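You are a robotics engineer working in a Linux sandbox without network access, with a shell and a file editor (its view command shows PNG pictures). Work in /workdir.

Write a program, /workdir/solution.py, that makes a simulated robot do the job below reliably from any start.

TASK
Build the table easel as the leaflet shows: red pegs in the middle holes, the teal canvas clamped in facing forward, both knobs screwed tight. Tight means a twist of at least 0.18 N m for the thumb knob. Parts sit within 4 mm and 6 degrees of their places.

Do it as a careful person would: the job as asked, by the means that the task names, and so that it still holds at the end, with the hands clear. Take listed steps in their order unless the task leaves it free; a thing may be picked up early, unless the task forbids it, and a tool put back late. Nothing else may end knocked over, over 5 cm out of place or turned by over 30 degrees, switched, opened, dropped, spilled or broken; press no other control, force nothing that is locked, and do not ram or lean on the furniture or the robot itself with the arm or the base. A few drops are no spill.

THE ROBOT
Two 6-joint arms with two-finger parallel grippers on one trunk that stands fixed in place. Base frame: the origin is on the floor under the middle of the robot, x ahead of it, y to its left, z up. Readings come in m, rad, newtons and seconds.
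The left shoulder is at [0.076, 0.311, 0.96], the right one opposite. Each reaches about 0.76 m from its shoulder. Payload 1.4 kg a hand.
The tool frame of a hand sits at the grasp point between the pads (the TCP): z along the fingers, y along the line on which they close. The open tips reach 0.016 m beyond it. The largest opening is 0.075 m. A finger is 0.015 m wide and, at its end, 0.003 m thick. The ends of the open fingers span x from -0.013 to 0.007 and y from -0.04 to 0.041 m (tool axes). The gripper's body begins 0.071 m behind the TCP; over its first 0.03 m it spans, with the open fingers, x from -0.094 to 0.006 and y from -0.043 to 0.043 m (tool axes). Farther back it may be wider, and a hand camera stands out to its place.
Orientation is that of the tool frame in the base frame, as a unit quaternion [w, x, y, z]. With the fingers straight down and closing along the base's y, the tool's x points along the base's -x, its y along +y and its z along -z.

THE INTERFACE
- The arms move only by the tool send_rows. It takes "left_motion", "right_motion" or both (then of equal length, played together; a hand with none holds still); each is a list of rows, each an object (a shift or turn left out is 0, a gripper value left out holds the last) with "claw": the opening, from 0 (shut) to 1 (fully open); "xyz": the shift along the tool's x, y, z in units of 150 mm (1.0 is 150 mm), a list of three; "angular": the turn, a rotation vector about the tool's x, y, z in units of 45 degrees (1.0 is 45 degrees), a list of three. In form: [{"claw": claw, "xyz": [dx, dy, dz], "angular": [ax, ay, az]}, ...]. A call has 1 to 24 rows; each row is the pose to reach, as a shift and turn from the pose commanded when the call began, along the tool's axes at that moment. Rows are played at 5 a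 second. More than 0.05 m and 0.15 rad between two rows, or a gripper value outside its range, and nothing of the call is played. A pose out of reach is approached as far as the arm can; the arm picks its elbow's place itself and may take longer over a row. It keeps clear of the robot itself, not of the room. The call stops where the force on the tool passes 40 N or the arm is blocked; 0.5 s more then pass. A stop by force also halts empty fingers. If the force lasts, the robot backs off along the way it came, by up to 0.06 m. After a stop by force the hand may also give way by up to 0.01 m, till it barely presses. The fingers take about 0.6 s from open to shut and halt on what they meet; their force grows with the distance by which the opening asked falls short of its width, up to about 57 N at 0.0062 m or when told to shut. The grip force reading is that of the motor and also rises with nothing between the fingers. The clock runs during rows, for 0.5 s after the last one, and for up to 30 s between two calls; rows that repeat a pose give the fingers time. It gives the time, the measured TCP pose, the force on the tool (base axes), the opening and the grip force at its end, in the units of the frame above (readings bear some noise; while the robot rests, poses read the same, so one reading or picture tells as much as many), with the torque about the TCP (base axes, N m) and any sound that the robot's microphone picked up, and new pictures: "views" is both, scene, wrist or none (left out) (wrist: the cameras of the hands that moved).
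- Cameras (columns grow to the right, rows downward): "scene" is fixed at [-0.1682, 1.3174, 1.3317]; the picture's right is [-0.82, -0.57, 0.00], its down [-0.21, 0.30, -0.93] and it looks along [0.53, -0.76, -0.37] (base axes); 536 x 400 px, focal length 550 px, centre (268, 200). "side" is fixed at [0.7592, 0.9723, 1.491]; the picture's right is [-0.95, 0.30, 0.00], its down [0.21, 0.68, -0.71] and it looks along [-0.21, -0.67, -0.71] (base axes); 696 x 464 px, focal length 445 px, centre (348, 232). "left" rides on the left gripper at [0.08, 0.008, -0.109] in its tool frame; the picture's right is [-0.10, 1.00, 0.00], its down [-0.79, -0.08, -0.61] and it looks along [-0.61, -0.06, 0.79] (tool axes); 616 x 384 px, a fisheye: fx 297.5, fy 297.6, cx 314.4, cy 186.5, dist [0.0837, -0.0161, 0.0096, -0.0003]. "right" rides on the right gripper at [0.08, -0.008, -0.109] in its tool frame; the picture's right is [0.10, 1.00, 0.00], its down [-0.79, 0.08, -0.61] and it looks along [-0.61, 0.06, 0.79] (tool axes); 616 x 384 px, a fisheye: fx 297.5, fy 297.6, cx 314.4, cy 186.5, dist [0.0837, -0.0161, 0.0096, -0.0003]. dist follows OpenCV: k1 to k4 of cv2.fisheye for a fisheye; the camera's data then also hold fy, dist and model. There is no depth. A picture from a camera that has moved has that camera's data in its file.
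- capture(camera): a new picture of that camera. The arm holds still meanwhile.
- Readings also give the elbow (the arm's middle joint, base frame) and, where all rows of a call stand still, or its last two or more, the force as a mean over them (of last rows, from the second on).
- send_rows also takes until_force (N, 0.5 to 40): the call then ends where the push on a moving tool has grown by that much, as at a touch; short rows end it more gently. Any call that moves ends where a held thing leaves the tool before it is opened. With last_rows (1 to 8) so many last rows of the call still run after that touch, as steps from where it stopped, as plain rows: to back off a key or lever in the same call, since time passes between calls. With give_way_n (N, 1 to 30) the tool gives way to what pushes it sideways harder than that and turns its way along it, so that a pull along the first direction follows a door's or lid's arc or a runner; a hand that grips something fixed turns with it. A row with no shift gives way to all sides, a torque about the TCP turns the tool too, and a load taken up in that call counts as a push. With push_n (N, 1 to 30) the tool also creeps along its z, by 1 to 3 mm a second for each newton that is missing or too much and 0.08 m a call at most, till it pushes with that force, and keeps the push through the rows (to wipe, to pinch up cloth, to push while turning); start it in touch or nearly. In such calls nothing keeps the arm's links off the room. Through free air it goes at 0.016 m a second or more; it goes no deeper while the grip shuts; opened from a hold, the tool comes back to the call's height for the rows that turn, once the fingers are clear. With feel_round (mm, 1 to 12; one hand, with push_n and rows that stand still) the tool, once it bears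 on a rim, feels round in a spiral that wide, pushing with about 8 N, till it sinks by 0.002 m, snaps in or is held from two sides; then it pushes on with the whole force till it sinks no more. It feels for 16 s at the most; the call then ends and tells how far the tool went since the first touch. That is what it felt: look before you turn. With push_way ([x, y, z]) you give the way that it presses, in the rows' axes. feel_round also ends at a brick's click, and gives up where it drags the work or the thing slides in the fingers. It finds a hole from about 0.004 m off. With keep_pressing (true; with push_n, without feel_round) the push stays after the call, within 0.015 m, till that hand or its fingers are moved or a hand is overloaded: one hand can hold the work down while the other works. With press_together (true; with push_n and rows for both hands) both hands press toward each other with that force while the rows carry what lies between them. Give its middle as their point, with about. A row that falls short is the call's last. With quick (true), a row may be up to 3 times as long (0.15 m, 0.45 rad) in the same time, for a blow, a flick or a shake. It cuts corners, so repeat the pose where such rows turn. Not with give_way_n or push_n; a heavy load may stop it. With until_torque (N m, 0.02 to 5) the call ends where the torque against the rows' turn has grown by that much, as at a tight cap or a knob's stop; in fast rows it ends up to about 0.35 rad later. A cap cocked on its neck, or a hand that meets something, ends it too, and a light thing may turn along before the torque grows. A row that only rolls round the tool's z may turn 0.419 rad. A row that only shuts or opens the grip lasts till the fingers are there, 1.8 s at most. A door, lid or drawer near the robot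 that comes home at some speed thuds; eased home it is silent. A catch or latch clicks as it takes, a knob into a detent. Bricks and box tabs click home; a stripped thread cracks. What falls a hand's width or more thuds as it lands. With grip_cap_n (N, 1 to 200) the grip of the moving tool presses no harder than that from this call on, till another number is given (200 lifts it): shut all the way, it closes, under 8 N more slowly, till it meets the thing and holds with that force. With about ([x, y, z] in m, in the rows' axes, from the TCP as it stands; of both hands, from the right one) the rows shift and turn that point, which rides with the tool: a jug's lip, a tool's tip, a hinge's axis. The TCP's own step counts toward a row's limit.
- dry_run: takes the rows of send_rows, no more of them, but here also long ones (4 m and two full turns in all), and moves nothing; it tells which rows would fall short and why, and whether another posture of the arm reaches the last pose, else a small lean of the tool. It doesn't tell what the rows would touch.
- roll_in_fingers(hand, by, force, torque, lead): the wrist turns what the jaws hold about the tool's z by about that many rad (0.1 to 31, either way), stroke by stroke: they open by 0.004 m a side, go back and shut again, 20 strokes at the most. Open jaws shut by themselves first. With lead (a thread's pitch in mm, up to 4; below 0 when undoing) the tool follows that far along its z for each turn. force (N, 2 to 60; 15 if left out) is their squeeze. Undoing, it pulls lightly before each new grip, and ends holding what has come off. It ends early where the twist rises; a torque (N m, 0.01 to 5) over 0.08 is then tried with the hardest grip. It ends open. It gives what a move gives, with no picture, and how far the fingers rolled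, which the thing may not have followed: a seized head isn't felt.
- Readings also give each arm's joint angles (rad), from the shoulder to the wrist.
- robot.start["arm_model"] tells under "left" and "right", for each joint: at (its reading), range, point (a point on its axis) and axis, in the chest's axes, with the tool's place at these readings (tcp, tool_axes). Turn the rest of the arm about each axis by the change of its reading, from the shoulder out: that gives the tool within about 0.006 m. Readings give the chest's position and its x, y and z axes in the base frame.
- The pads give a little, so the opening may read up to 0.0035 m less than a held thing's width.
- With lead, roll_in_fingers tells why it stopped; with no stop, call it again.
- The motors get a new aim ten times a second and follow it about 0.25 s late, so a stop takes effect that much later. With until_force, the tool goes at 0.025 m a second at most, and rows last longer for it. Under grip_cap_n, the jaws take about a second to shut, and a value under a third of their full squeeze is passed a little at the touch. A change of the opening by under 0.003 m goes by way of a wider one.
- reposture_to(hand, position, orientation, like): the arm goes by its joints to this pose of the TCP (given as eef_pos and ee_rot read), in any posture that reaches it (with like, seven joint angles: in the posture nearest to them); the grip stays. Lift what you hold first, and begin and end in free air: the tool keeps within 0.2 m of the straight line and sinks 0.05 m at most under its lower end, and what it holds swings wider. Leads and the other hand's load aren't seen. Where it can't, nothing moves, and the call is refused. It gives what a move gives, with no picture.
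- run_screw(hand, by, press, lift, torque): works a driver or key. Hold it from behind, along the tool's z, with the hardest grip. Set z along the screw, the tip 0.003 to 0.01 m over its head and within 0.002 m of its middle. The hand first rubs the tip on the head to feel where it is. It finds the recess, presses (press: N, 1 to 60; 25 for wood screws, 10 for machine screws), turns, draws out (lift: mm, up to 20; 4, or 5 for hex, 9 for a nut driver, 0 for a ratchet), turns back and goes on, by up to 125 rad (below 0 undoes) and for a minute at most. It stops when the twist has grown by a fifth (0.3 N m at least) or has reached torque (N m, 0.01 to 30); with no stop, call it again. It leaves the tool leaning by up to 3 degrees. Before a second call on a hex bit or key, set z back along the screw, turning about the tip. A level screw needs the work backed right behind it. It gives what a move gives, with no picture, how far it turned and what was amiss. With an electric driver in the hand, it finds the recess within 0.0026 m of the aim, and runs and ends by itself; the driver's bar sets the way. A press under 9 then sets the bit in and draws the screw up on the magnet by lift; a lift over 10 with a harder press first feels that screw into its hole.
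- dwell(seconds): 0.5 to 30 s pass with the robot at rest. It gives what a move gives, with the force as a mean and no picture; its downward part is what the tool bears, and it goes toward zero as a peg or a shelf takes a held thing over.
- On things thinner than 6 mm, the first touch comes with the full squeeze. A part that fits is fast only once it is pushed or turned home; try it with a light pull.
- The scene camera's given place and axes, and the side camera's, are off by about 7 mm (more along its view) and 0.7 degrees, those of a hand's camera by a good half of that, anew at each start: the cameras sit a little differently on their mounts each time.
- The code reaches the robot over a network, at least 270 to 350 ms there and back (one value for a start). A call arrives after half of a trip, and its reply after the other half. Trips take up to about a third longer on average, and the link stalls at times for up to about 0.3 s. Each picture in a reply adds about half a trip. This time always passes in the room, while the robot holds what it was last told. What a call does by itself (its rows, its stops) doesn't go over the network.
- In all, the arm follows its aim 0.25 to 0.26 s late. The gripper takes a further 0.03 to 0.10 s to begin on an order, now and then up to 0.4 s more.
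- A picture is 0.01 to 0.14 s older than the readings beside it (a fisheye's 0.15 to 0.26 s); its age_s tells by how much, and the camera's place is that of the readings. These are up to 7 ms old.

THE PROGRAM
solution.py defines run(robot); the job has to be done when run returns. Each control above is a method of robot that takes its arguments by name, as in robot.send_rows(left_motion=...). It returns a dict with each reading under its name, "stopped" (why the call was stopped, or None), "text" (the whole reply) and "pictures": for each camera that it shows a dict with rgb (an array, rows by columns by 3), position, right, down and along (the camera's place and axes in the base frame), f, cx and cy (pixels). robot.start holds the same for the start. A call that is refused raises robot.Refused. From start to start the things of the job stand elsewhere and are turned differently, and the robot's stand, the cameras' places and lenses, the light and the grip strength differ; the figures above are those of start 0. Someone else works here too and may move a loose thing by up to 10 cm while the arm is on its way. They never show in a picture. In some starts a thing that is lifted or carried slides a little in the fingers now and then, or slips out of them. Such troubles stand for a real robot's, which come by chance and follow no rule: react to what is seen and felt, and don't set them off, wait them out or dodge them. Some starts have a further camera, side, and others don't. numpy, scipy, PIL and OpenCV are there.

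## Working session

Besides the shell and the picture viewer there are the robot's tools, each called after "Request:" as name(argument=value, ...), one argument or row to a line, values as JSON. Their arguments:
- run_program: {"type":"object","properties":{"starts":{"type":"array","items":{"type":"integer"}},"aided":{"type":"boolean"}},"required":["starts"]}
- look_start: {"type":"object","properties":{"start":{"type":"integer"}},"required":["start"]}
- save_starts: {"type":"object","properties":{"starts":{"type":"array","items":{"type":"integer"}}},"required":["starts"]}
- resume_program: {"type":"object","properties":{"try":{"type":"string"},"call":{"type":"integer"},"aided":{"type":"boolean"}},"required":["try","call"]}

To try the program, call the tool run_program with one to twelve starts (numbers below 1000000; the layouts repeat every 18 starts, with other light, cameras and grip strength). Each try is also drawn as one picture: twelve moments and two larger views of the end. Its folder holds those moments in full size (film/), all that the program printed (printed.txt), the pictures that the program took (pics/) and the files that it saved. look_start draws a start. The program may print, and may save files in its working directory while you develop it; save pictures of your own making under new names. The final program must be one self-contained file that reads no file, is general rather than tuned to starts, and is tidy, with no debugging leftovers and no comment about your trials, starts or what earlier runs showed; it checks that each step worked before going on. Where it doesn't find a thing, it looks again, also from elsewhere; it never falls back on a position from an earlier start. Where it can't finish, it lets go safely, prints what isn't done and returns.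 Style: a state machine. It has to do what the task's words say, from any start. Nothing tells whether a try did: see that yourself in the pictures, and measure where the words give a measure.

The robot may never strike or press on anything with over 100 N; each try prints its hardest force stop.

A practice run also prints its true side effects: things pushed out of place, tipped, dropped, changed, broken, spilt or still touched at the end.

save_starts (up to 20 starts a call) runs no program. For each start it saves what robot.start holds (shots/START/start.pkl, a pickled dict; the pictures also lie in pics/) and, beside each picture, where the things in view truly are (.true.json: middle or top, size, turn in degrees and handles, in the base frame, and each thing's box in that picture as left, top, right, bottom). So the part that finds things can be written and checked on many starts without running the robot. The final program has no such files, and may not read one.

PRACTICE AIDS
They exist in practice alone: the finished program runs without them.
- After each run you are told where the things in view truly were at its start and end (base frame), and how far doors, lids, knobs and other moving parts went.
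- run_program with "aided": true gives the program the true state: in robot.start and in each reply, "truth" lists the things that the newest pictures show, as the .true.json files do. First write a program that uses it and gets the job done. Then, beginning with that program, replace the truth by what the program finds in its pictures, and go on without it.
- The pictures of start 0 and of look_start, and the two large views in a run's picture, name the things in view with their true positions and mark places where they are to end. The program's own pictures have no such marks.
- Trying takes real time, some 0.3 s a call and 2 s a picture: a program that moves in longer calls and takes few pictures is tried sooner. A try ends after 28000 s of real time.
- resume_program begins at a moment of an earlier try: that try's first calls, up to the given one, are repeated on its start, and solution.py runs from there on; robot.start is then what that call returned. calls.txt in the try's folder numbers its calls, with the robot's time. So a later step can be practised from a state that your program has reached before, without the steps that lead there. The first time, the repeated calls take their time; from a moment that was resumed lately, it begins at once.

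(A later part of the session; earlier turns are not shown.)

```bash
cd /workdir; cat src/f_motion.py src/g_survey.py
```

```text
from e_belief import *

# ---------------------------------------------------------------- keeping clear

FAR = 0.03
TRAVEL_GAP = 0.018
LINK_RADIUS = 0.042


class Trouble(Exception):
    """A step did not work; the text says what was seen or felt."""


def link_balls(places):
    """Centres of balls that cover an arm from its shoulder to its wrist."""
    shares = np.linspace(0, 1, 6)[:, None]
    return np.concatenate([places[..., k, None, :] * (1 - shares) + places[..., k + 1, None, :] * shares
                           for k in (1, 2)] + [places[..., 4:5, :]], -2)


def lowest(shape, poses):
    """How far the shape keeps above the table at each pose."""
    return (poses[:, 2, :3] @ shape.corners.T).min(1) + poses[:, 2, 3] - TABLE_Z


def hand_gaps(poses, opening, obstacles, on_table=False):
    """The least gap, up to FAR, of a hand at each of these poses. With on_table, the fingertips
    may come down to the table."""
    fingers = jaws(round(opening * 1000))
    gaps = [lowest(PALM, poses), lowest(CAMERA, poses), np.full(len(poses), FAR)]
    tips = lowest(fingers, poses)
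    gaps.append(np.where(tips > -0.0015, FAR, tips) if on_table else tips)
    gaps += [shape_gap(shape, poses, still, T, FAR)
             for shape in (fingers, PALM, CAMERA) for still, T in obstacles]
    return np.min(gaps, axis=0)


class Room:
    """What an arm has to keep clear of, with its opening and its load as (shape, pose in the
    tool). The load may come near the obstacles that are listed as mates."""

    def __init__(self, arm, opening, obstacles, load=None, mates=(), other=None):
        self.arm, self.opening, self.load = arm, opening, load
        self.obstacles, self.mates, self.other = list(obstacles), list(mates), other

    def gaps(self, Q, on_table=False):
        """The least gap, up to FAR, at each of these joint readings. With on_table, the
        fingertips and the load may come down to the table."""
        poses, places, _ = self.arm.links(np.atleast_2d(Q))
        balls, trunk = link_balls(places), [(TRUNK, np.eye(4))]
        gaps = [hand_gaps(poses, self.opening, self.obstacles + self.mates + trunk, on_table)]
        moving = [(shape, poses) for shape in (jaws(round(self.opening * 1000)), PALM, CAMERA)]
        if self.load:
            shape, where = self.load[0], poses @ self.load[1]
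            moving.append((shape, where))
            gaps += [shape_gap(shape, where, still, T, FAR) for still, T in self.obstacles + trunk]
            gaps += [] if on_table else [lowest(shape, where)]
        for still, T in self.obstacles + self.mates:
            gaps.append(still.gap(apply(inv(T), balls), FAR + LINK_RADIUS).min(1) - LINK_RADIUS)
        if self.other:
            gaps += self.gaps_to_other_arm(moving, balls)
        return np.min(gaps, axis=0)

    def gaps_to_other_arm(self, moving, balls):
        extra = 0.012
        T, places, _ = self.other.links(self.other.q)
        theirs, reach = link_balls(places), FAR + LINK_RADIUS + extra
        gaps = [np.linalg.norm(balls[:, :, None] - theirs, axis=3).min((1, 2)) - 2 * LINK_RADIUS]
        for shape, where in moving:
            local = (theirs - where[:, None, :3, 3]) @ where[:, :3, :3]
            gaps.append(shape.gap(local, reach).min(1) - LINK_RADIUS)
        for still in (jaws(round(self.other.opening * 1000)), PALM, CAMERA):
            gaps.append(still.gap(apply(inv(T), balls), reach).min(1) - LINK_RADIUS)
            gaps += [shape_gap(shape, where, still, T, FAR + extra) for shape, where in moving]
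        return [gap - extra for gap in gaps]

    def route(self, start, goal, random):
        """Waypoints of a clear way between two postures, or None."""
        ends = np.minimum(self.gaps([start, goal]) - 0.002, TRAVEL_GAP)

        def clear(a, b):
            n = 2 + int(joint_way(a, b) / 0.012)
            Q = np.linspace(a, b, n)
            for part in (Q[n // 2 % 6::6], Q):
                needed = np.minimum(np.minimum(ends[0] + 0.25 * joint_way(part, start),
                                               ends[1] + 0.25 * joint_way(part, goal)), TRAVEL_GAP)
                if len(part) and (self.gaps(part) < needed).any():
                    return False
            return True

        if clear(start, goal):
            return [start, goal]
        trees = [[start]], [[goal]]
        for attempt in range(160):
            mine, theirs = trees[attempt % 2], trees[1 - attempt % 2]
            via = self.waypoint(mine[0][0], theirs[0][0], attempt, random)
            if joint_room(via) < 0.03 or self.gaps(via)[0] < TRAVEL_GAP:
                continue
            way = min(mine, key=lambda w: joint_way(w[-1], via))
            if not clear(way[-1], via):
                continue
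            mine.append(way + [via])
            for rest in sorted(theirs, key=lambda w: joint_way(w[-1], via))[:3]:
                if clear(via, rest[-1]):
                    way = mine[-1] + rest[::-1]
                    way, k = way[::-1] if attempt % 2 else way, 1
                    while k < len(way) - 1:
                        k += 0 if clear(way[k - 1], way[k + 1]) and way.pop(k) is not None else 1
                    return way
        return None

    def waypoint(self, near, far, attempt, random):
        """A posture worth trying on the way: raised, drawn in, and more random as attempts fail."""
        q = near + random.uniform(0, 0.6) ** 2 * (far - near)
        q = q + random.normal(0, 0.02 + 0.004 * attempt, 6)
        T = forward(self.arm.hand, q)
        inward = unit((arm_base(self.arm.hand) - T[:3, 3]) * vec(1, 1, 0))
        T = moved(T, random.uniform(0, 0.16) * EZ + random.uniform(0, 0.12) ** 1.2 * inward)
        return np.clip(inverse(self.arm.hand, T)[0], JOINT_LOW + 0.05, JOINT_HIGH - 0.05)


def joint_way(a, b):
    """About how far the hand's farthest point travels between two postures."""
    return np.linalg.norm((a - b) * vec(0.55, 0.5, 0.4, 0.28, 0.22, 0.14), axis=-1)


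# ---------------------------------------------------------------- moving the arms

# How far a joint's command has to lead before friction lets the joint follow.
STICTION = vec(4, 17, 13, 13, 10, 7) * 1e-3
SHAKE = STICTION * vec(1, 1, -1, 1, 1, 1)
STIFFNESS = vec(80, 80, 80, 10, 10, 10)


def tool_reading(reply, hand):
    w, x, y, z = reply[hand + "_ee_rot"]
    return pose(Rotation.from_quat([x, y, z, w]).as_matrix(), reply[hand + "_eef_pos"])


def give(arm, Q, force, point):
    """By how much the commands must lead the joints for a point of the tool to exert this force."""
    T, places, ways = arm.links(Q)
    levers = (T[..., :3, :] @ np.r_[point, 1])[..., None, :] - places
    return (ways * np.cross(levers, force)).sum(-1) / STIFFNESS


def shaken(Q, strength):
    """These postures with a small shake added, which keeps the joints from sticking."""
    return Q + (strength * (-1) ** np.arange(len(Q)))[:, None] * SHAKE


class Driver:
    """Moves the arms and takes pictures, and keeps the belief's readings up to date."""

    def __init__(self, robot):
        self.robot, start = robot, robot.start
        self.belief = Belief({hand: inv(tool_reading(start, hand)) @ camera_pose(start["pictures"][hand])
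                              for hand in HANDS})
        self.arms = self.belief.arms
        self.read(start)
        for hand, arm in self.arms.items():
            arm.command, arm.lens = tool_reading(start, hand), Lens(start["pictures"][hand])
            arm.aim = arm.q

    def other(self, arm):
        return next(a for a in self.arms.values() if a is not arm)

    def read(self, reply):
        for hand, arm in self.arms.items():
            self.belief.arm_moved(arm, inverse(hand, tool_reading(reply, hand))[0])
            arm.opening = reply[hand + "_opening"]
            arm.force = np.array(reply[hand + "_contact_force"], float)
        return reply

    def picture(self, arm):
        shot = self.robot.capture(camera=arm.hand)["pictures"][arm.hand]
        view = View(arm.hand, shot, arm.mount, arm.table_colour)
        arm.table_colour = view.table_colour
        return view

    def room(self, arm, mates=(), without=(), opening=None):
        """The arm's surroundings as they are believed to be now."""
        held = self.belief.held(arm)
        rest = [b for b in self.belief.bodies if b is not held and b not in without]
        return Room(arm, arm.opening if opening is None else opening,
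                    [(b.shape, b.pose) for b in rest if b not in mates],
                    held and (held.shape, held.local),
                    [(b.shape, b.pose) for b in rest if b in mates], self.other(arm))

    def send(self, arm, poses, opening=None, **options):
        """Command these poses, one per row."""
        for first in range(0, len(poses), 24):
            rows = []
            for T in poses[first:first + 24]:
                step = inv(arm.command) @ T
                rows.append({"xyz": (step[:3, 3] / 0.15).tolist(),
                             "angular": (rotvec(step) / (np.pi / 4)).tolist()})
                if opening is not None:
                    rows[-1]["claw"] = float(np.clip(opening / FULL_OPENING, 0, 1))
            reply = self.read(self.robot.send_rows(**{arm.hand + "_motion": rows}, **options))
            arm.command = T
            if reply["stopped"]:
                self.resume(arm, reply)
                raise Trouble(f"the {arm.hand} arm was stopped: {reply['stopped']}")
        return reply

    def resume(self, arm, reply):
        """After a call that ended where it liked, command the pose at which the tool rests."""
        arm.command, arm.aim = tool_reading(reply, arm.hand), arm.q
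        try:
            self.read(self.robot.reposture_to(hand=arm.hand, position=list(reply[arm.hand + "_eef_pos"]),
                                              orientation=list(reply[arm.hand + "_ee_rot"])))
        except self.robot.Refused:
            pass

    def play(self, arm, Q, **options):
        """Command these joint readings, one per row; steps that are too long are divided."""
        Q = np.clip(np.array(Q) + arm.bias, JOINT_LOW - 0.02, JOINT_HIGH + 0.02)
        poses, last = [], arm.command
        for T in forward(arm.hand, Q):
            distance, angle = apart(last, T)
            n = 1 + int(max(distance / 0.048, angle / 0.145))
            poses += [blend(last, T, (k + 1) / n) for k in range(n)]
            last = T
        return self.send(arm, poses, **options)

    def paced(self, arm, way, speed):
        """Postures along these waypoints, one per row, at up to this speed and gently at the ends."""
        Q = np.vstack([np.linspace(a, b, 2 + int(joint_way(a, b) / 0.004)) for a, b in zip(way, way[1:])])
        T = forward(arm.hand, Q)
        cosines = (np.einsum("nij,nij->n", T[1:, :3, :3], T[:-1, :3, :3]) - 1) / 2
        rows = np.maximum(np.linalg.norm(np.diff(T[:, :3, 3], axis=0), axis=1) / (0.2 * speed),
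                          np.arccos(np.clip(cosines, -1, 1)) / min(0.13, speed))
        rows = np.r_[0, np.cumsum(rows + 1e-9)]
        n = int(rows[-1] + 2.5)
        steps = np.minimum(np.minimum(np.arange(1, n + 1), np.arange(n, 0, -1)) / 2.5, 1)
        at = np.cumsum(steps) / steps.sum() * rows[-1]
        return np.column_stack([np.interp(at, rows, joint) for joint in Q.T])

    def follow(self, arm, way, speed, **options):
        """Go along the waypoints, leading each joint by its friction."""
        Q = self.paced(arm, way, speed)
        lead, leads = np.zeros(6), []
        for step in np.diff(np.vstack([way[0], Q]), axis=0):
            lead = np.clip(lead + 4 * step, -0.7 * STICTION, 0.7 * STICTION)
            leads.append(lead)
        arm.aim = way[-1]
        return self.play(arm, np.vstack([Q + leads, Q[-1] + lead]), **options)

    def travel(self, arm, goal, speed=0.2, opening=None, mates=()):
        """Go to a posture along a clear way."""
        widest = None if opening is None else max(opening, arm.opening)
        way = self.room(arm, mates, opening=widest).route(arm.q, goal, self.belief.random)
        if way is None:
            raise Trouble(f"no clear way for the {arm.hand} arm")
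        arm.bias = arm.bias * (self.belief.held(arm) is not None) * 0.7
        self.follow(arm, way, speed, opening=opening)

    def straight(self, arm, start, goal, count=None):
        """Postures that take the tool along a straight line."""
        count = count or 2 + int(apart(start, goal)[0] / 0.01)
        return arm.solve(np.array([blend(start, goal, s) for s in np.linspace(0, 1, count)]))[0]

    def line(self, arm, goal, speed=0.06, **options):
        return self.follow(arm, self.straight(arm, arm.tool(), goal), speed, **options)

    def glide(self, arm, goal, step=0.0015, against=None, **options):
        """Go straight to the goal in small, lightly shaken steps, so that friction leaves little
        of a miss. What it does leave is made up for from then on, except along the direction
        against, in which the tool may have met something. Gives the lag in that direction."""
        start = arm.tool(arm.aim)
        distance, angle = apart(start, goal)
        Q = self.straight(arm, start, goal, 2 + int(max(distance / step, angle / 0.02)))[1:]
        arm.aim = Q[-1]
        strength = np.r_[np.full(len(Q), 1.2), np.linspace(1.3, 0.6, 6), 0]
        self.play(arm, shaken(np.vstack([Q, np.tile(Q[-1], (7, 1))]), strength), **options)
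        against = np.zeros(3) if against is None else against
        lag = (goal - arm.tool())[:3, 3] @ against
        miss = arm.solve(moved(goal, -lag * against))[0] - arm.q
        arm.bias = arm.bias + np.clip(0.85 * miss - 0.3 * np.clip(miss, -0.008, 0.008), -0.05, 0.05)
        return lag

    def relax(self, arm):
        """Stop pressing on whatever the tool touches."""
        arm.aim, arm.bias = arm.q, np.zeros(6)
        self.play(arm, [arm.q, arm.q])

    def jaws_to(self, arm, opening, **options):
        return self.send(arm, [arm.command] * 2, opening, **options)
from f_motion import *

# ---------------------------------------------------------------- looking

# Joint angles, in degrees, from which the hands' cameras see the whole table between them.
SURVEY = {
    "left": ((-26, 5, 92, 81, 1, 26), (-32, 40, 49, 80, 12, 22), (-17, 35, 61, 72, 6, -39),
             (15, 19, 91, 70, -10, 40), (22, 20, 76, 63, 11, -31), (38, 10, 88, 81, -7, -39)),
    "right": ((41, 21, 74, 78, 9, -31), (37, 42, 46, 80, -13, -32), (21, 24, 84, 66, 8, -72),
              (3, 33, 65, 62, -5, 46), (12, 19, 77, 73, -20, -2), (6, -5, 102, 81, 0, 4)),
}
PARKED = vec(1.0, -0.05, 1.45, 1.2, 0, 0)


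def parked(arm):
    return PARKED * vec(SIDE[arm.hand], 1, 1, 1, 1, 1)


def table_outline(belief, views):
    """The table's top as a flat solid, from where the pictures show its colour."""
    x, y = np.meshgrid(np.arange(0.1, 1.1, 0.005), np.arange(-0.8, 1.1, 0.005), indexing="ij")
    cells = np.dstack([x, y, np.full(x.shape, TABLE_Z)])
    green = np.zeros(x.shape, bool)
    for view in views:
        seen = apply(inv(belief.camera(view)), cells)
        pixels = view.project(seen)
        green |= (view.inside(pixels) & (np.linalg.norm(seen, axis=2) < 0.6)
                  & (sample(view.likeness(("table",)), pixels) > 0.6))
    labels, _ = ndimage.label(ndimage.binary_opening(green, iterations=2))
    top = cells[labels == 1 + np.argmax(np.bincount(labels.ravel())[1:])]
    top = top[ConvexHull(top[:, :2]).vertices]
    return Solid(np.vstack([top - EZ, top + EZ]))


def vantages(arm, point, room, distances, random, count=1500):
    """Clear postures from which the arm's camera looks at the point past its own fingers."""
    out = point - arm_base(arm.hand)
    R = (axis_turns(2, np.arctan2(out[1], out[0]) + random.uniform(-0.5, 0.5, count))
         @ axis_turns(1, -random.uniform(-0.1, 1.6, count))
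         @ axis_turns(0, random.uniform(-0.9, 0.9, count))
         @ axis_turns(2, random.uniform(-1.8, 1.8, count)) @ TOOL_DOWN)
    rays = np.column_stack([random.uniform(-0.4, 0.4, count), random.uniform(-0.42, -0.18, count),
                            np.ones(count)])
    rays *= (random.uniform(*distances, count) / np.linalg.norm(rays, axis=1))[:, None]
    poses = np.tile(np.eye(4), (count, 1, 1))
    poses[:, :3, :3] = R
    poses[:, :3, 3] = point - np.einsum("nij,nj->ni", R, apply(arm.camera_in_tool(), rays))
    Q, spare = arm.solve(poses)
    Q = Q[spare > 0.08][:150]
    return Q[room.gaps(Q) > TRAVEL_GAP] if len(Q) else Q


def best_vantages(belief, arm, other, points, bodies, room):
    """Postures for a look, first those whose picture would tell most about how the two bodies
    stand to each other at these points."""
    pivot = np.mean(points, axis=0)
    J = np.vstack([belief.jacobian(body, pivot) for body in bodies])
    prior = np.diag(np.tile(vec(4e-4, 4e-4, 4e-4, 4e-3, 4e-3, 4e-3) ** 2, 3))
    prior[:12, :12] += J @ belief.spread @ J.T
    prior[12:, 12:] *= 50
    between = np.vstack([lever(shift(*pivot), point)[:3] for point in points])
    between = np.hstack([between, -between, 0 * between])
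    scored = []
    for q in vantages(arm, pivot, room, (0.11, 0.32), belief.random)[:30]:
        T = arm.tool(q)
        precision = np.linalg.inv(prior)
        for k, body in enumerate(bodies):
            others = ([(b.shape, b.pose) for b in belief.bodies if b is not body]
                      + hand_shapes(arm.opening, T) + other.gripper())
            outline = Outline(arm.lens, T @ arm.camera_in_tool(), body.shape, body.pose, pivot, others, [])
            A = np.zeros((len(outline.pixels), 18))
            A[:, 6 * k:6 * k + 6], A[:, 12:] = outline.jacobian, -outline.jacobian
            precision += A.T @ (A * outline.weight[:, None] * 0.3)
        scored.append((np.sqrt(np.trace(between @ np.linalg.inv(precision) @ between.T) / len(points))
                       + 1e-4 * joint_way(q, arm.q), q))
    return [q for _, q in sorted(scored, key=lambda pair: pair[0])]
```

```bash
cd /workdir; cat src/h_plans.py src/i_stand.py
```

```text
from g_survey import *

# ---------------------------------------------------------------- where to take hold of the parts

TIP_REACH, TIP_HALF_WIDTH = 0.0154, 0.0065
LIFT = 0.04
HOVER = 0.018


class Grasp:
    """The tool's pose in a part's frame, the part's width there, and how unwelcome it is."""

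    def __init__(self, T, width, cost):
        self.T, self.width, self.cost = T, width, cost


def grasps(point, closing, up, tilts, below, width, cost=0.0):
    """Grasps of a point from above, tilted about the closing line, with the fingertips reaching
    so far below the point."""
    found = []
    for tilt in rad(tilts):
        z = -up * np.cos(tilt) + np.cross(closing, up) * np.sin(tilt)
        ahead = min((below - TIP_HALF_WIDTH * abs(np.sin(tilt))) / np.cos(tilt), TIP_REACH)
        found += [Grasp(frame(point + z * (ahead - TIP_REACH), z, s * closing), width,
                        cost + 0.02 * tilt ** 2) for s in BOTH]
    return found


TILTS = (-52, -45, -35, -20, 0, 20, 35, 45, 52)
GRASPS = {
    "upright": [g for z in (0.07, 0.085, 0.105, 0.13)
                for g in grasps(vec(0, 0, z), EX, EY, (-45, -30, -15, 0, 15, 30), 0.005, 0.020,
                                2 * abs(z - 0.085))],
    "peg": (grasps(vec(0, 0, 0.009), EX, EY, (-52, -45, -35, -20, 0, 20, 35, 45, 52), 0.0065, 0.014)
            + grasps(vec(0, 0, 0.009), EX, EZ, (0, 15, 30, 45), 0.006, 0.014)),
    "ledge": [g for x in (-0.11, -0.095, -0.08, -0.04, 0, 0.04, 0.08, 0.095, 0.11)
              for g in grasps(vec(x, 0, 0.007), EY, EZ, TILTS, 0.0055, 0.058, abs(x))],
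    "canvas": [g for s in BOTH for z in (0.065, 0.088)
               for g in grasps(vec(s * 0.0695, 0, z), s * EY, s * EX, (-52, -40, -25, -12, 0), 0.006, 0.016)],
    "clamp": [g for x in (-0.055, -0.035, -0.015, 0, 0.015, 0.035, 0.055)
              for g in grasps(vec(x, 0, 0.010), EY, EZ, TILTS, 0.008, 0.048, 2 * abs(x))],
    "rail": [g for x in (0, 0.025, 0.05)
             for g in grasps(vec(x, 0, 0.006), EY, EZ, TILTS, 0.005, 0.022, 3 * x)],
    "knob": grasps(vec(0, 0, 0.012), EY, EZ, (0, 20, 35, 45, 52), 0.008, 0.0275),
    "cup": grasps(vec(0, 0, 0.022), EY, EZ, (0, 20, 35, 45, 52), 0.006, 0.038),
    "foot": ([g for x in (-0.04, 0, 0.04)
              for g in grasps(vec(x, 0.0776, 0.02), EY, EZ, TILTS[1:-1], 0.015, 0.030, abs(x) + 0.03)]
             + [g for x in (-0.099, 0.099) for y in (-0.075, 0.03)
                for g in grasps(vec(x, y, 0.02), EX, EZ, TILTS[1:-1], 0.015, 0.028, 0.1)]
             + [Grasp(BAR @ g.T, g.width, g.cost)
                for g in grasps(vec(0, 0, -0.015), EY, EZ, TILTS[2:-2], 0.02, 0.038)]),
}


def fitting_grasps(kind):
    """A knob is screwed on with the tool along its axis; other parts go in with any grasp."""
    return GRASPS[kind][:2 if kind == "knob" else None]


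def opening_for(width, room_each_side):
    return min(width + 2 * room_each_side, FULL_OPENING)


def ease(spare):
    """What it is worth that the joints keep this far from their limits; below 0: not feasible."""
    return np.where(spare > 0.04, 0.3 + 0.7 * np.tanh(spare / 0.2), -1.0)


class Hold:
    """A way for an arm to hold a part: a grasp, the part's spin in it, and what it is worth."""

    def __init__(self, arm, grasp, spin, worth, skew=0.0):
        self.arm, self.grasp, self.spin, self.worth, self.skew = arm, grasp, spin, worth, skew
        self.T, self.gap = spin @ grasp.T, FAR

    def opening(self, room_each_side):
        return opening_for(self.grasp.width + 0.025 * abs(self.skew), room_each_side)


def reachable_holds(arm, kind, choices, path):
    """The holds, best first, with which the arm can follow this path of the part."""
    if not choices:
        return []
    tools = SPINS[kind] @ np.array([g.T for g in choices])[:, None]
    Q, spare = arm.solve(np.array(path)[:, None, None] @ tools)
    worth = ease(spare.min(0)) - 0.03 * (Q[0, ..., 4:] ** 2).sum(-1)
    holds = [Hold(arm, choices[i], SPINS[kind][j], worth[i, j] - choices[i].cost)
             for i, j in np.argwhere(worth > 0)]
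    return sorted(holds, key=lambda hold: -hold.worth)


def skewed_holds(arm, kind, choices, T, skew):
    """Holds with the jaws askew on a lying part, which turns into line as they shut."""
    holds, up = [], T[2, :3]
    for grasp in choices:
        spin = SPINS[kind][np.argmin((T @ SPINS[kind] @ grasp.T)[:, 2, 2]
                                     + np.abs((T @ SPINS[kind] @ grasp.T)[:, 2, 1]))]
        for spin in SPINS[kind] if len(SPINS[kind]) == 2 else [spin]:
            pivot = apply(spin @ grasp.T, 0.01 * EZ)
            spin = shift(*pivot) @ turn(up, skew) @ shift(*-pivot) @ spin
            worth = ease(arm.solve(np.array(pick_path(T)) @ spin @ grasp.T)[1].min())
            if worth > 0:
                holds.append(Hold(arm, grasp, spin, worth - grasp.cost - 0.8 * abs(skew), skew))
    return holds


def off(T, distance):
    """The pose of a part that is drawn back from T along its own z axis."""
    return T @ shift(0, 0, distance)


def pick_path(T):
    return [moved(T, z * EZ) for z in (0, 0.012, LIFT)]


def fit_path(place, seat):
    return [off(seat, d) for d in np.linspace(0, place.entry + HOVER, 3 + int(place.entry / 0.04))]


def fitting_tools(place, earlier):
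    """The grasps that can be had from the table, each with the tool's poses in the foot's frame
    at which it leaves the hand clear of the easel all the way in."""
    standing = shift(0, 0, TABLE_Z)
    easel = [(SHAPES["foot"], standing)] + [(SHAPES[p.kind], standing @ p.local) for p in earlier]
    found = []
    for grasp in fitting_grasps(place.kind):
        tools, opening = SPINS[place.kind] @ grasp.T, opening_for(grasp.width, 0.007)
        lying = standing @ LYING[place.kind] @ shift(0, 0, 0.006 * (place.kind == "canvas"))
        if hand_gaps(lying @ tools, opening, [], True).max() < 0.003:
            continue
        for T in fit_path(place, standing @ place.local):
            tools = tools[hand_gaps(T @ tools, opening, easel) > 0.002] if len(tools) else tools
        found += [(grasp, place.local @ tool, off(place.local, place.entry + HOVER) @ tool)
                  for tool in tools[::1 + len(tools) // 7]]
    return found


def fitting_worth(arm, tools, feet):
    """For each pose of the foot, the worth of the best of these tools for the arm."""
    spare = np.minimum(*(arm.solve(feet[:, None] @ np.array([tool[k] for tool in tools]))[1] for k in (1, 2)))
    return (ease(spare) - [tool[0].cost for tool in tools]).max(1)


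class Planner:
    """Chooses arms, grasps and spots on the table."""

    def __init__(self, belief):
        self.belief = belief

    def clear_holds(self, holds, body, path, at_easel, per_grasp=2):
        """Those of the holds that keep the hand clear of all else along the part's path; each
        is charged for coming close."""
        rest = [(b.shape, b.pose) for b in self.belief.bodies
                if b is not body and b.parent is not body and not isinstance(b.parent, Arm)]
        found, groups = [], {}
        for hold in holds:
            groups.setdefault((hold.arm, hold.opening(0.007)), []).append(hold)
        for (arm, opening), group in groups.items():
            tips = lowest(jaws(round(opening * 1000)), path[0] @ np.array([hold.T for hold in group]))
            group = [hold for hold, z in zip(group, tips) if z > -0.0015]
            own = [(b.shape, path[0] @ inv(body.pose) @ b.pose) for b in self.belief.bodies
                   if b is body or b.parent is body]
            for T in path:
                if not group:
                    break
                Q = arm.solve(T @ np.array([hold.T for hold in group]))[0]
                gaps = Room(arm, opening, rest + own * (T is path[0])).gaps(Q, True)
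                for hold, gap in zip(group, gaps):
                    hold.gap = min(gap, hold.gap)
                group = [hold for hold in group if hold.gap > (0.0008 if at_easel else 0.003)]
            for hold in group:
                hold.worth -= 60 * max(0.0065 - hold.gap, 0)
            found += group
        return sorted(found, key=lambda hold: -hold.worth)

    def picks(self, body, T, choices=None, arms=None):
        """The ways to pick the body up, or to set it down, at the pose T."""
        path = pick_path(T)
        holds = [hold for arm in arms or self.belief.arms.values()
                 for hold in reachable_holds(arm, body.kind, choices or GRASPS[body.kind], path)]
        return self.clear_holds(holds, body, path, False)

    def skewed_picks(self, body, skews):
        holds = [hold for arm in self.belief.arms.values() for skew in skews for s in BOTH
                 for hold in skewed_holds(arm, body.kind, GRASPS[body.kind], body.pose, s * rad(skew))]
        return self.clear_holds(holds, body, pick_path(body.pose), False)

    def fittings(self, body, place, seat, choices=None, arms=None):
        """The ways to hold the body while it goes into its place."""
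        path = fit_path(place, seat)
        choices = choices or fitting_grasps(body.kind)
        holds = [hold for arm in arms or self.belief.arms.values()
                 for hold in reachable_holds(arm, body.kind, choices, path)]
        return self.clear_holds(holds, body, path, True)

    @staticmethod
    def pairs(picks, ends):
        """Picks that suit one of the holds at the other end, best first, with what both are worth."""
        best = {}
        for hold in ends[::-1]:
            best[hold.arm, hold.grasp] = hold
        found = [(min(pick.worth, best[pick.arm, pick.grasp].worth)
                  + 0.2 * (pick.worth + best[pick.arm, pick.grasp].worth), pick, best[pick.arm, pick.grasp])
                 for pick in picks if (pick.arm, pick.grasp) in best]
        return sorted(found, key=lambda item: -item[0])

    def free_spots(self, body, count=1500):
        """Poses at which the body would lie on the table with room all round, and that room."""
        random, table = self.belief.random, self.belief.table
        poses = np.tile(np.eye(4), (count, 1, 1))
        poses[:, :3, :3] = axis_turns(2, random.uniform(-np.pi, np.pi, count))
        poses[:, :3, 3] = random.uniform((0.22, -0.45, TABLE_Z), (0.72, 0.7, TABLE_Z), (count, 3))
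        poses = poses @ LYING[body.kind]
        corners = body.shape.corners @ poses[:, :3, :3].transpose(0, 2, 1) + poses[:, None, :3, 3]
        poses = poses[table.depth(corners).max(1) < -0.02]
        room = np.min([shape_gap(body.shape, poses, b.shape, b.pose, 0.05)
                       for b in self.belief.bodies if b is not body], axis=0)
        return poses[room > 0.015], room[room > 0.015]

    def reach_at(self, kind, spots, holds):
        """For each spot, the worth of the best of these holds there, by the arms' reach alone."""
        worth = np.full(len(spots), -1.0)
        best = {(hold.arm, hold.grasp): hold.worth for hold in holds[::-1]}
        for (arm, grasp), value in best.items():
            tools = SPINS[kind] @ grasp.T
            upright = (spots[0] @ tools)[:, 2]
            tools = tools[(np.abs(upright[:, 1]) < 0.1) & (upright[:, 2] < 0.1)]
            if len(tools):
                spare = arm.solve(spots[:, None] @ tools)[1].max(1)
                worth = np.maximum(worth, np.minimum(ease(spare) - grasp.cost, value))
        return worth

    def stopover(self, body, picks, fittings):
        """A pick and a spot on the table from which the body can be taken up for fitting."""
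        spots, room = self.free_spots(body)
        worth = np.minimum(self.reach_at(body.kind, spots, picks), self.reach_at(body.kind, spots, fittings))
        far = np.linalg.norm(spots[:, :3, 3] - body.pose[:3, 3], axis=1)
        found = []
        for k in np.argsort(-(worth + 4 * room - 0.1 * far))[:12]:
            there = self.picks(body, spots[k], list({hold.grasp: 0 for hold in picks + fittings}))
            before, after = self.pairs(picks, there), self.pairs(there, fittings)
            if before and after:
                found.append((min(before[0][0], after[0][0]) + 4 * room[k], before[0], spots[k]))
            if len(found) == 3:
                break
        return max(found, key=lambda item: item[0], default=None)

    def presses(self, body, point, way):
        """Poses, best first, in which an arm's shut fingertips can press on this point of the
        body and go that way, as (worth, arm, pose)."""
        rest = [(b.shape, b.pose) for b in self.belief.bodies if b is not body]
        tilt, yaw, roll = (a.ravel() for a in np.meshgrid(
            rad(np.arange(30, 76, 3)), rad(np.arange(-36, 37, 6)), rad(np.arange(-105, 106, 15))))
        found = []
        for arm in self.belief.arms.values():
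            out = point - arm_base(arm.hand)
            poses = np.tile(np.eye(4), (len(tilt), 1, 1))
            poses[:, :3, :3] = (axis_turns(2, np.arctan2(out[1], out[0]) + yaw) @ axis_turns(1, -tilt)
                                @ axis_turns(2, roll) @ TOOL_DOWN)
            tips = poses[:, :3, :3] @ jaws(0).corners[jaws(0).corners[:, 2] > 0].T
            low = np.exp(-(tips[:, 2] - tips[:, 2].min(1, keepdims=True)) / 0.001)
            poses[:, :3, 3] = point - np.einsum("nij,nj->ni", tips, low / low.sum(1, keepdims=True))
            spare = arm.solve(poses)[1]
            poses, spare = poses[spare > 0], spare[spare > 0]
            for offset in (0 * EZ, 0.035 * EZ, way / 2, way):
                if len(poses):
                    Q, room = arm.solve(poses + shift(*offset) - np.eye(4))
                    gaps = Room(arm, 0.0, rest).gaps(Q, True)
                    spare = np.minimum(np.minimum(spare, room), 30 * (gaps - 0.002))
                    poses, spare = poses[spare > 0], spare[spare > 0]
            found += [(worth, arm, T) for worth, T in zip(spare, poses)]
        return sorted(found, key=lambda item: -item[0])
from h_plans import *

# ---------------------------------------------------------------- where the easel should stand

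CELL = 0.0025
STAND_STEP, STAND_TURN = 0.015, rad(10)
FIXED = ("peg block", "canvas block", "canvas", "leaflet")


def clearance_map(bodies):
    """Over a grid on the table, the distance to the nearest of these bodies."""
    free = np.ones((480, 800), np.uint8)
    for body in bodies:
        for solid in body.shape.solids:
            cells = (apply(body.pose, solid.corners)[:, 1::-1] + vec(0.9, 0)) / CELL
            cv2.fillConvexPoly(free, cv2.convexHull(np.round(cells).astype(np.int32)), 0)
    return cv2.distanceTransform(free, cv2.DIST_L2, 5) * CELL


def clearance_at(grid, x, y):
    return grid[np.clip(np.round(x / CELL).astype(int), 0, len(grid) - 1),
                np.clip(np.round((y + 0.9) / CELL).astype(int), 0, grid.shape[1] - 1)]


class Reach:
    """How well the arms reach a place of the easel, wherever the easel stands."""
    RADII, YAWS = np.arange(0.24, 0.80, 0.02), np.arange(37) * STAND_TURN

    def __init__(self, arms, tools):
        self.tables = {}
        for arm in arms:
            x, y, _ = arm_base(arm.hand)
            feet = np.array([flat(x + r, y, TABLE_Z, yaw) for r in self.RADII for yaw in self.YAWS])
            worth = fitting_worth(arm, tools[arm], feet) if tools[arm] else np.full(len(feet), -1.0)
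            self.tables[arm.hand] = np.maximum(worth, -0.2).reshape(len(self.RADII), -1)

    def at(self, x, y, yaw):
        worth = []
        for hand, table in self.tables.items():
            dx, dy = x - arm_base(hand)[0], y - arm_base(hand)[1]
            index = [(np.hypot(dx, dy) - self.RADII[0]) / 0.02,
                     (yaw - np.arctan2(dy, dx)) % (2 * np.pi) / STAND_TURN]
            worth.append(ndimage.map_coordinates(table, index, order=1, cval=-0.2))
        return np.max(worth, axis=0)


class Stands:
    """A lattice of poses of the easel on the table, with the cheapest way to slide it to each."""

    def __init__(self, belief, foot):
        (x, y), yaw = foot.pose[:2, 3], yaw_of(foot.pose)
        axes = [at + STAND_STEP * np.arange(min(round((low - at) / STAND_STEP), 0),
                                            max(round((high - at) / STAND_STEP), 0) + 1)
                for at, low, high in ((x, 0.30, 0.62), (y, -0.1, 0.55))]
        self.x, self.y, self.yaw = np.meshgrid(*axes, yaw + np.arange(36) * STAND_TURN, indexing="ij")
        self.start = np.argmin(np.hypot(self.x - x, self.y - y) + np.abs(self.yaw - yaw))
        easel = [b for b in belief.bodies if b is foot or b.parent is foot]
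        points = np.vstack([apply(inv(foot.pose) @ b.pose, b.shape.probes) for b in easel])[:, :2]
        self.points = points[np.unique(np.round(points / 0.012), axis=0, return_index=True)[1]]
        self.others = [b for b in belief.bodies if b not in easel and b.parent is None]
        fixed, loose = (self.clearance([b for b in self.others if (b.kind in FIXED) == which],
                                       self.x, self.y, self.yaw) for which in (True, False))
        ends = self.placed(oblong(0.226, 0.205, 0)[:, :2], self.x, self.y, self.yaw)
        self.overhang = belief.table.depth(np.stack([*ends, np.full(ends[0].shape, TABLE_Z)], -1)).max(-1)
        self.room = np.minimum(fixed, loose)
        toll = (1 + 6 * np.clip(1 - self.room / 0.025, 0, 1) ** 2 + 40 * (loose < 0.005)
                + 60 * np.maximum(self.overhang, 0))
        allowed = ((fixed > min(0.008, fixed.flat[self.start] - 0.003))
                   & (self.overhang < max(0.04, self.overhang.flat[self.start] + 0.005)))
        self.cost, self.before = dijkstra(self.graph(toll, allowed), indices=self.start,
                                          return_predecessors=True)

    @staticmethod
    def placed(points, x, y, yaw):
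        cos, sin = np.cos(yaw)[..., None], np.sin(yaw)[..., None]
        return (x[..., None] + cos * points[:, 0] - sin * points[:, 1],
                y[..., None] + sin * points[:, 0] + cos * points[:, 1])

    def clearance(self, bodies, x, y, yaw):
        grid = clearance_map(bodies)
        return np.array([clearance_at(grid, *self.placed(self.points, *row)).min(-1)
                         for row in zip(x, y, yaw)])

    def graph(self, toll, allowed):
        index = np.arange(toll.size).reshape(toll.shape)
        edges = []
        for step in itertools.product((-1, 0, 1), repeat=3):
            a, b = index.ravel(), np.roll(index, step, (0, 1, 2)).ravel()
            length = np.hypot(np.hypot(self.x.flat[a] - self.x.flat[b], self.y.flat[a] - self.y.flat[b]),
                              0.12 * STAND_TURN * step[2])
            use = allowed.flat[a] & allowed.flat[b] & (length < 0.05) & (a != b)
            edges.append((a[use], b[use], (length * (toll.flat[a] + toll.flat[b]) / 2)[use]))
        a, b, cost = map(np.concatenate, zip(*edges))
        return sparse.csr_matrix((cost, (a, b)), (toll.size,) * 2)

    def best(self, reaches, shunned):
        """The way to the stand that suits the longest run of the places to come; the first of
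        them it has to suit. Stands near the shunned poses are left out."""
        x, y, yaw = self.x.ravel(), self.y.ravel(), self.yaw.ravel()
        worth = np.array([reach.at(x, y, yaw) for reach in reaches])
        run = np.cumprod(np.clip(worth / 0.55, 0, 1), axis=0)
        merit = (3 * run[0] + 0.6 * (run * worth).sum(0) - 0.5 * self.cost - 1.2 * np.abs(y - 0.15)
                 - 50 * np.maximum(self.overhang.ravel() + 0.005, 0)
                 - 40 * np.maximum(0.02 - self.room.ravel(), 0))
        merit[(worth[0] < 0.3) | (self.overhang.ravel() > 0.02)] = -np.inf
        for T in shunned:
            merit[(np.hypot(x - T[0, 3], y - T[1, 3]) < 0.03) & (np.abs(wrap(yaw - yaw_of(T))) < 0.2)] = -np.inf
        nodes = [int(np.argmax(merit))]
        if not np.isfinite(merit[nodes[0]]):
            raise Trouble("there is no stand for the easel that the arms can work at")
        while nodes[0] != self.start:
            nodes.insert(0, self.before[nodes[0]])
        way = np.column_stack([x[nodes], y[nodes], np.unwrap(yaw[nodes])])
        way[1:-1] = (way[:-2] + 2 * way[1:-1] + way[2:]) / 4
        return way

    def in_the_way(self, way):
        """The loose parts that the easel would run into."""
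        return [body for body in self.others if body.kind not in FIXED
                and self.clearance([body], *way[1:, None].transpose(2, 0, 1)).min() < 0.004]


def sliding_hold(planner, foot, path):
    """The hold on the foot that takes it farthest along the path, and how many poses that is."""
    rest = [(b.shape, b.pose) for b in planner.belief.bodies if b is not foot and b.parent is not foot]
    found = []
    for hold in planner.picks(foot, foot.pose):
        Q, spare = hold.arm.solve(np.array(path) @ hold.T)
        good = (spare > 0.07) & (Room(hold.arm, hold.opening(0.007), rest).gaps(Q, True) > 0.008)
        count = int(np.cumprod(good[1:]).sum()) + 1
        if count > 1:
            found.append((count * (1 + (count == len(path))) + 4 * hold.worth, hold, count))
    if not found:
        raise Trouble("no arm can slide the easel from where it stands")
    return max(found, key=lambda item: item[0])[1:]
```

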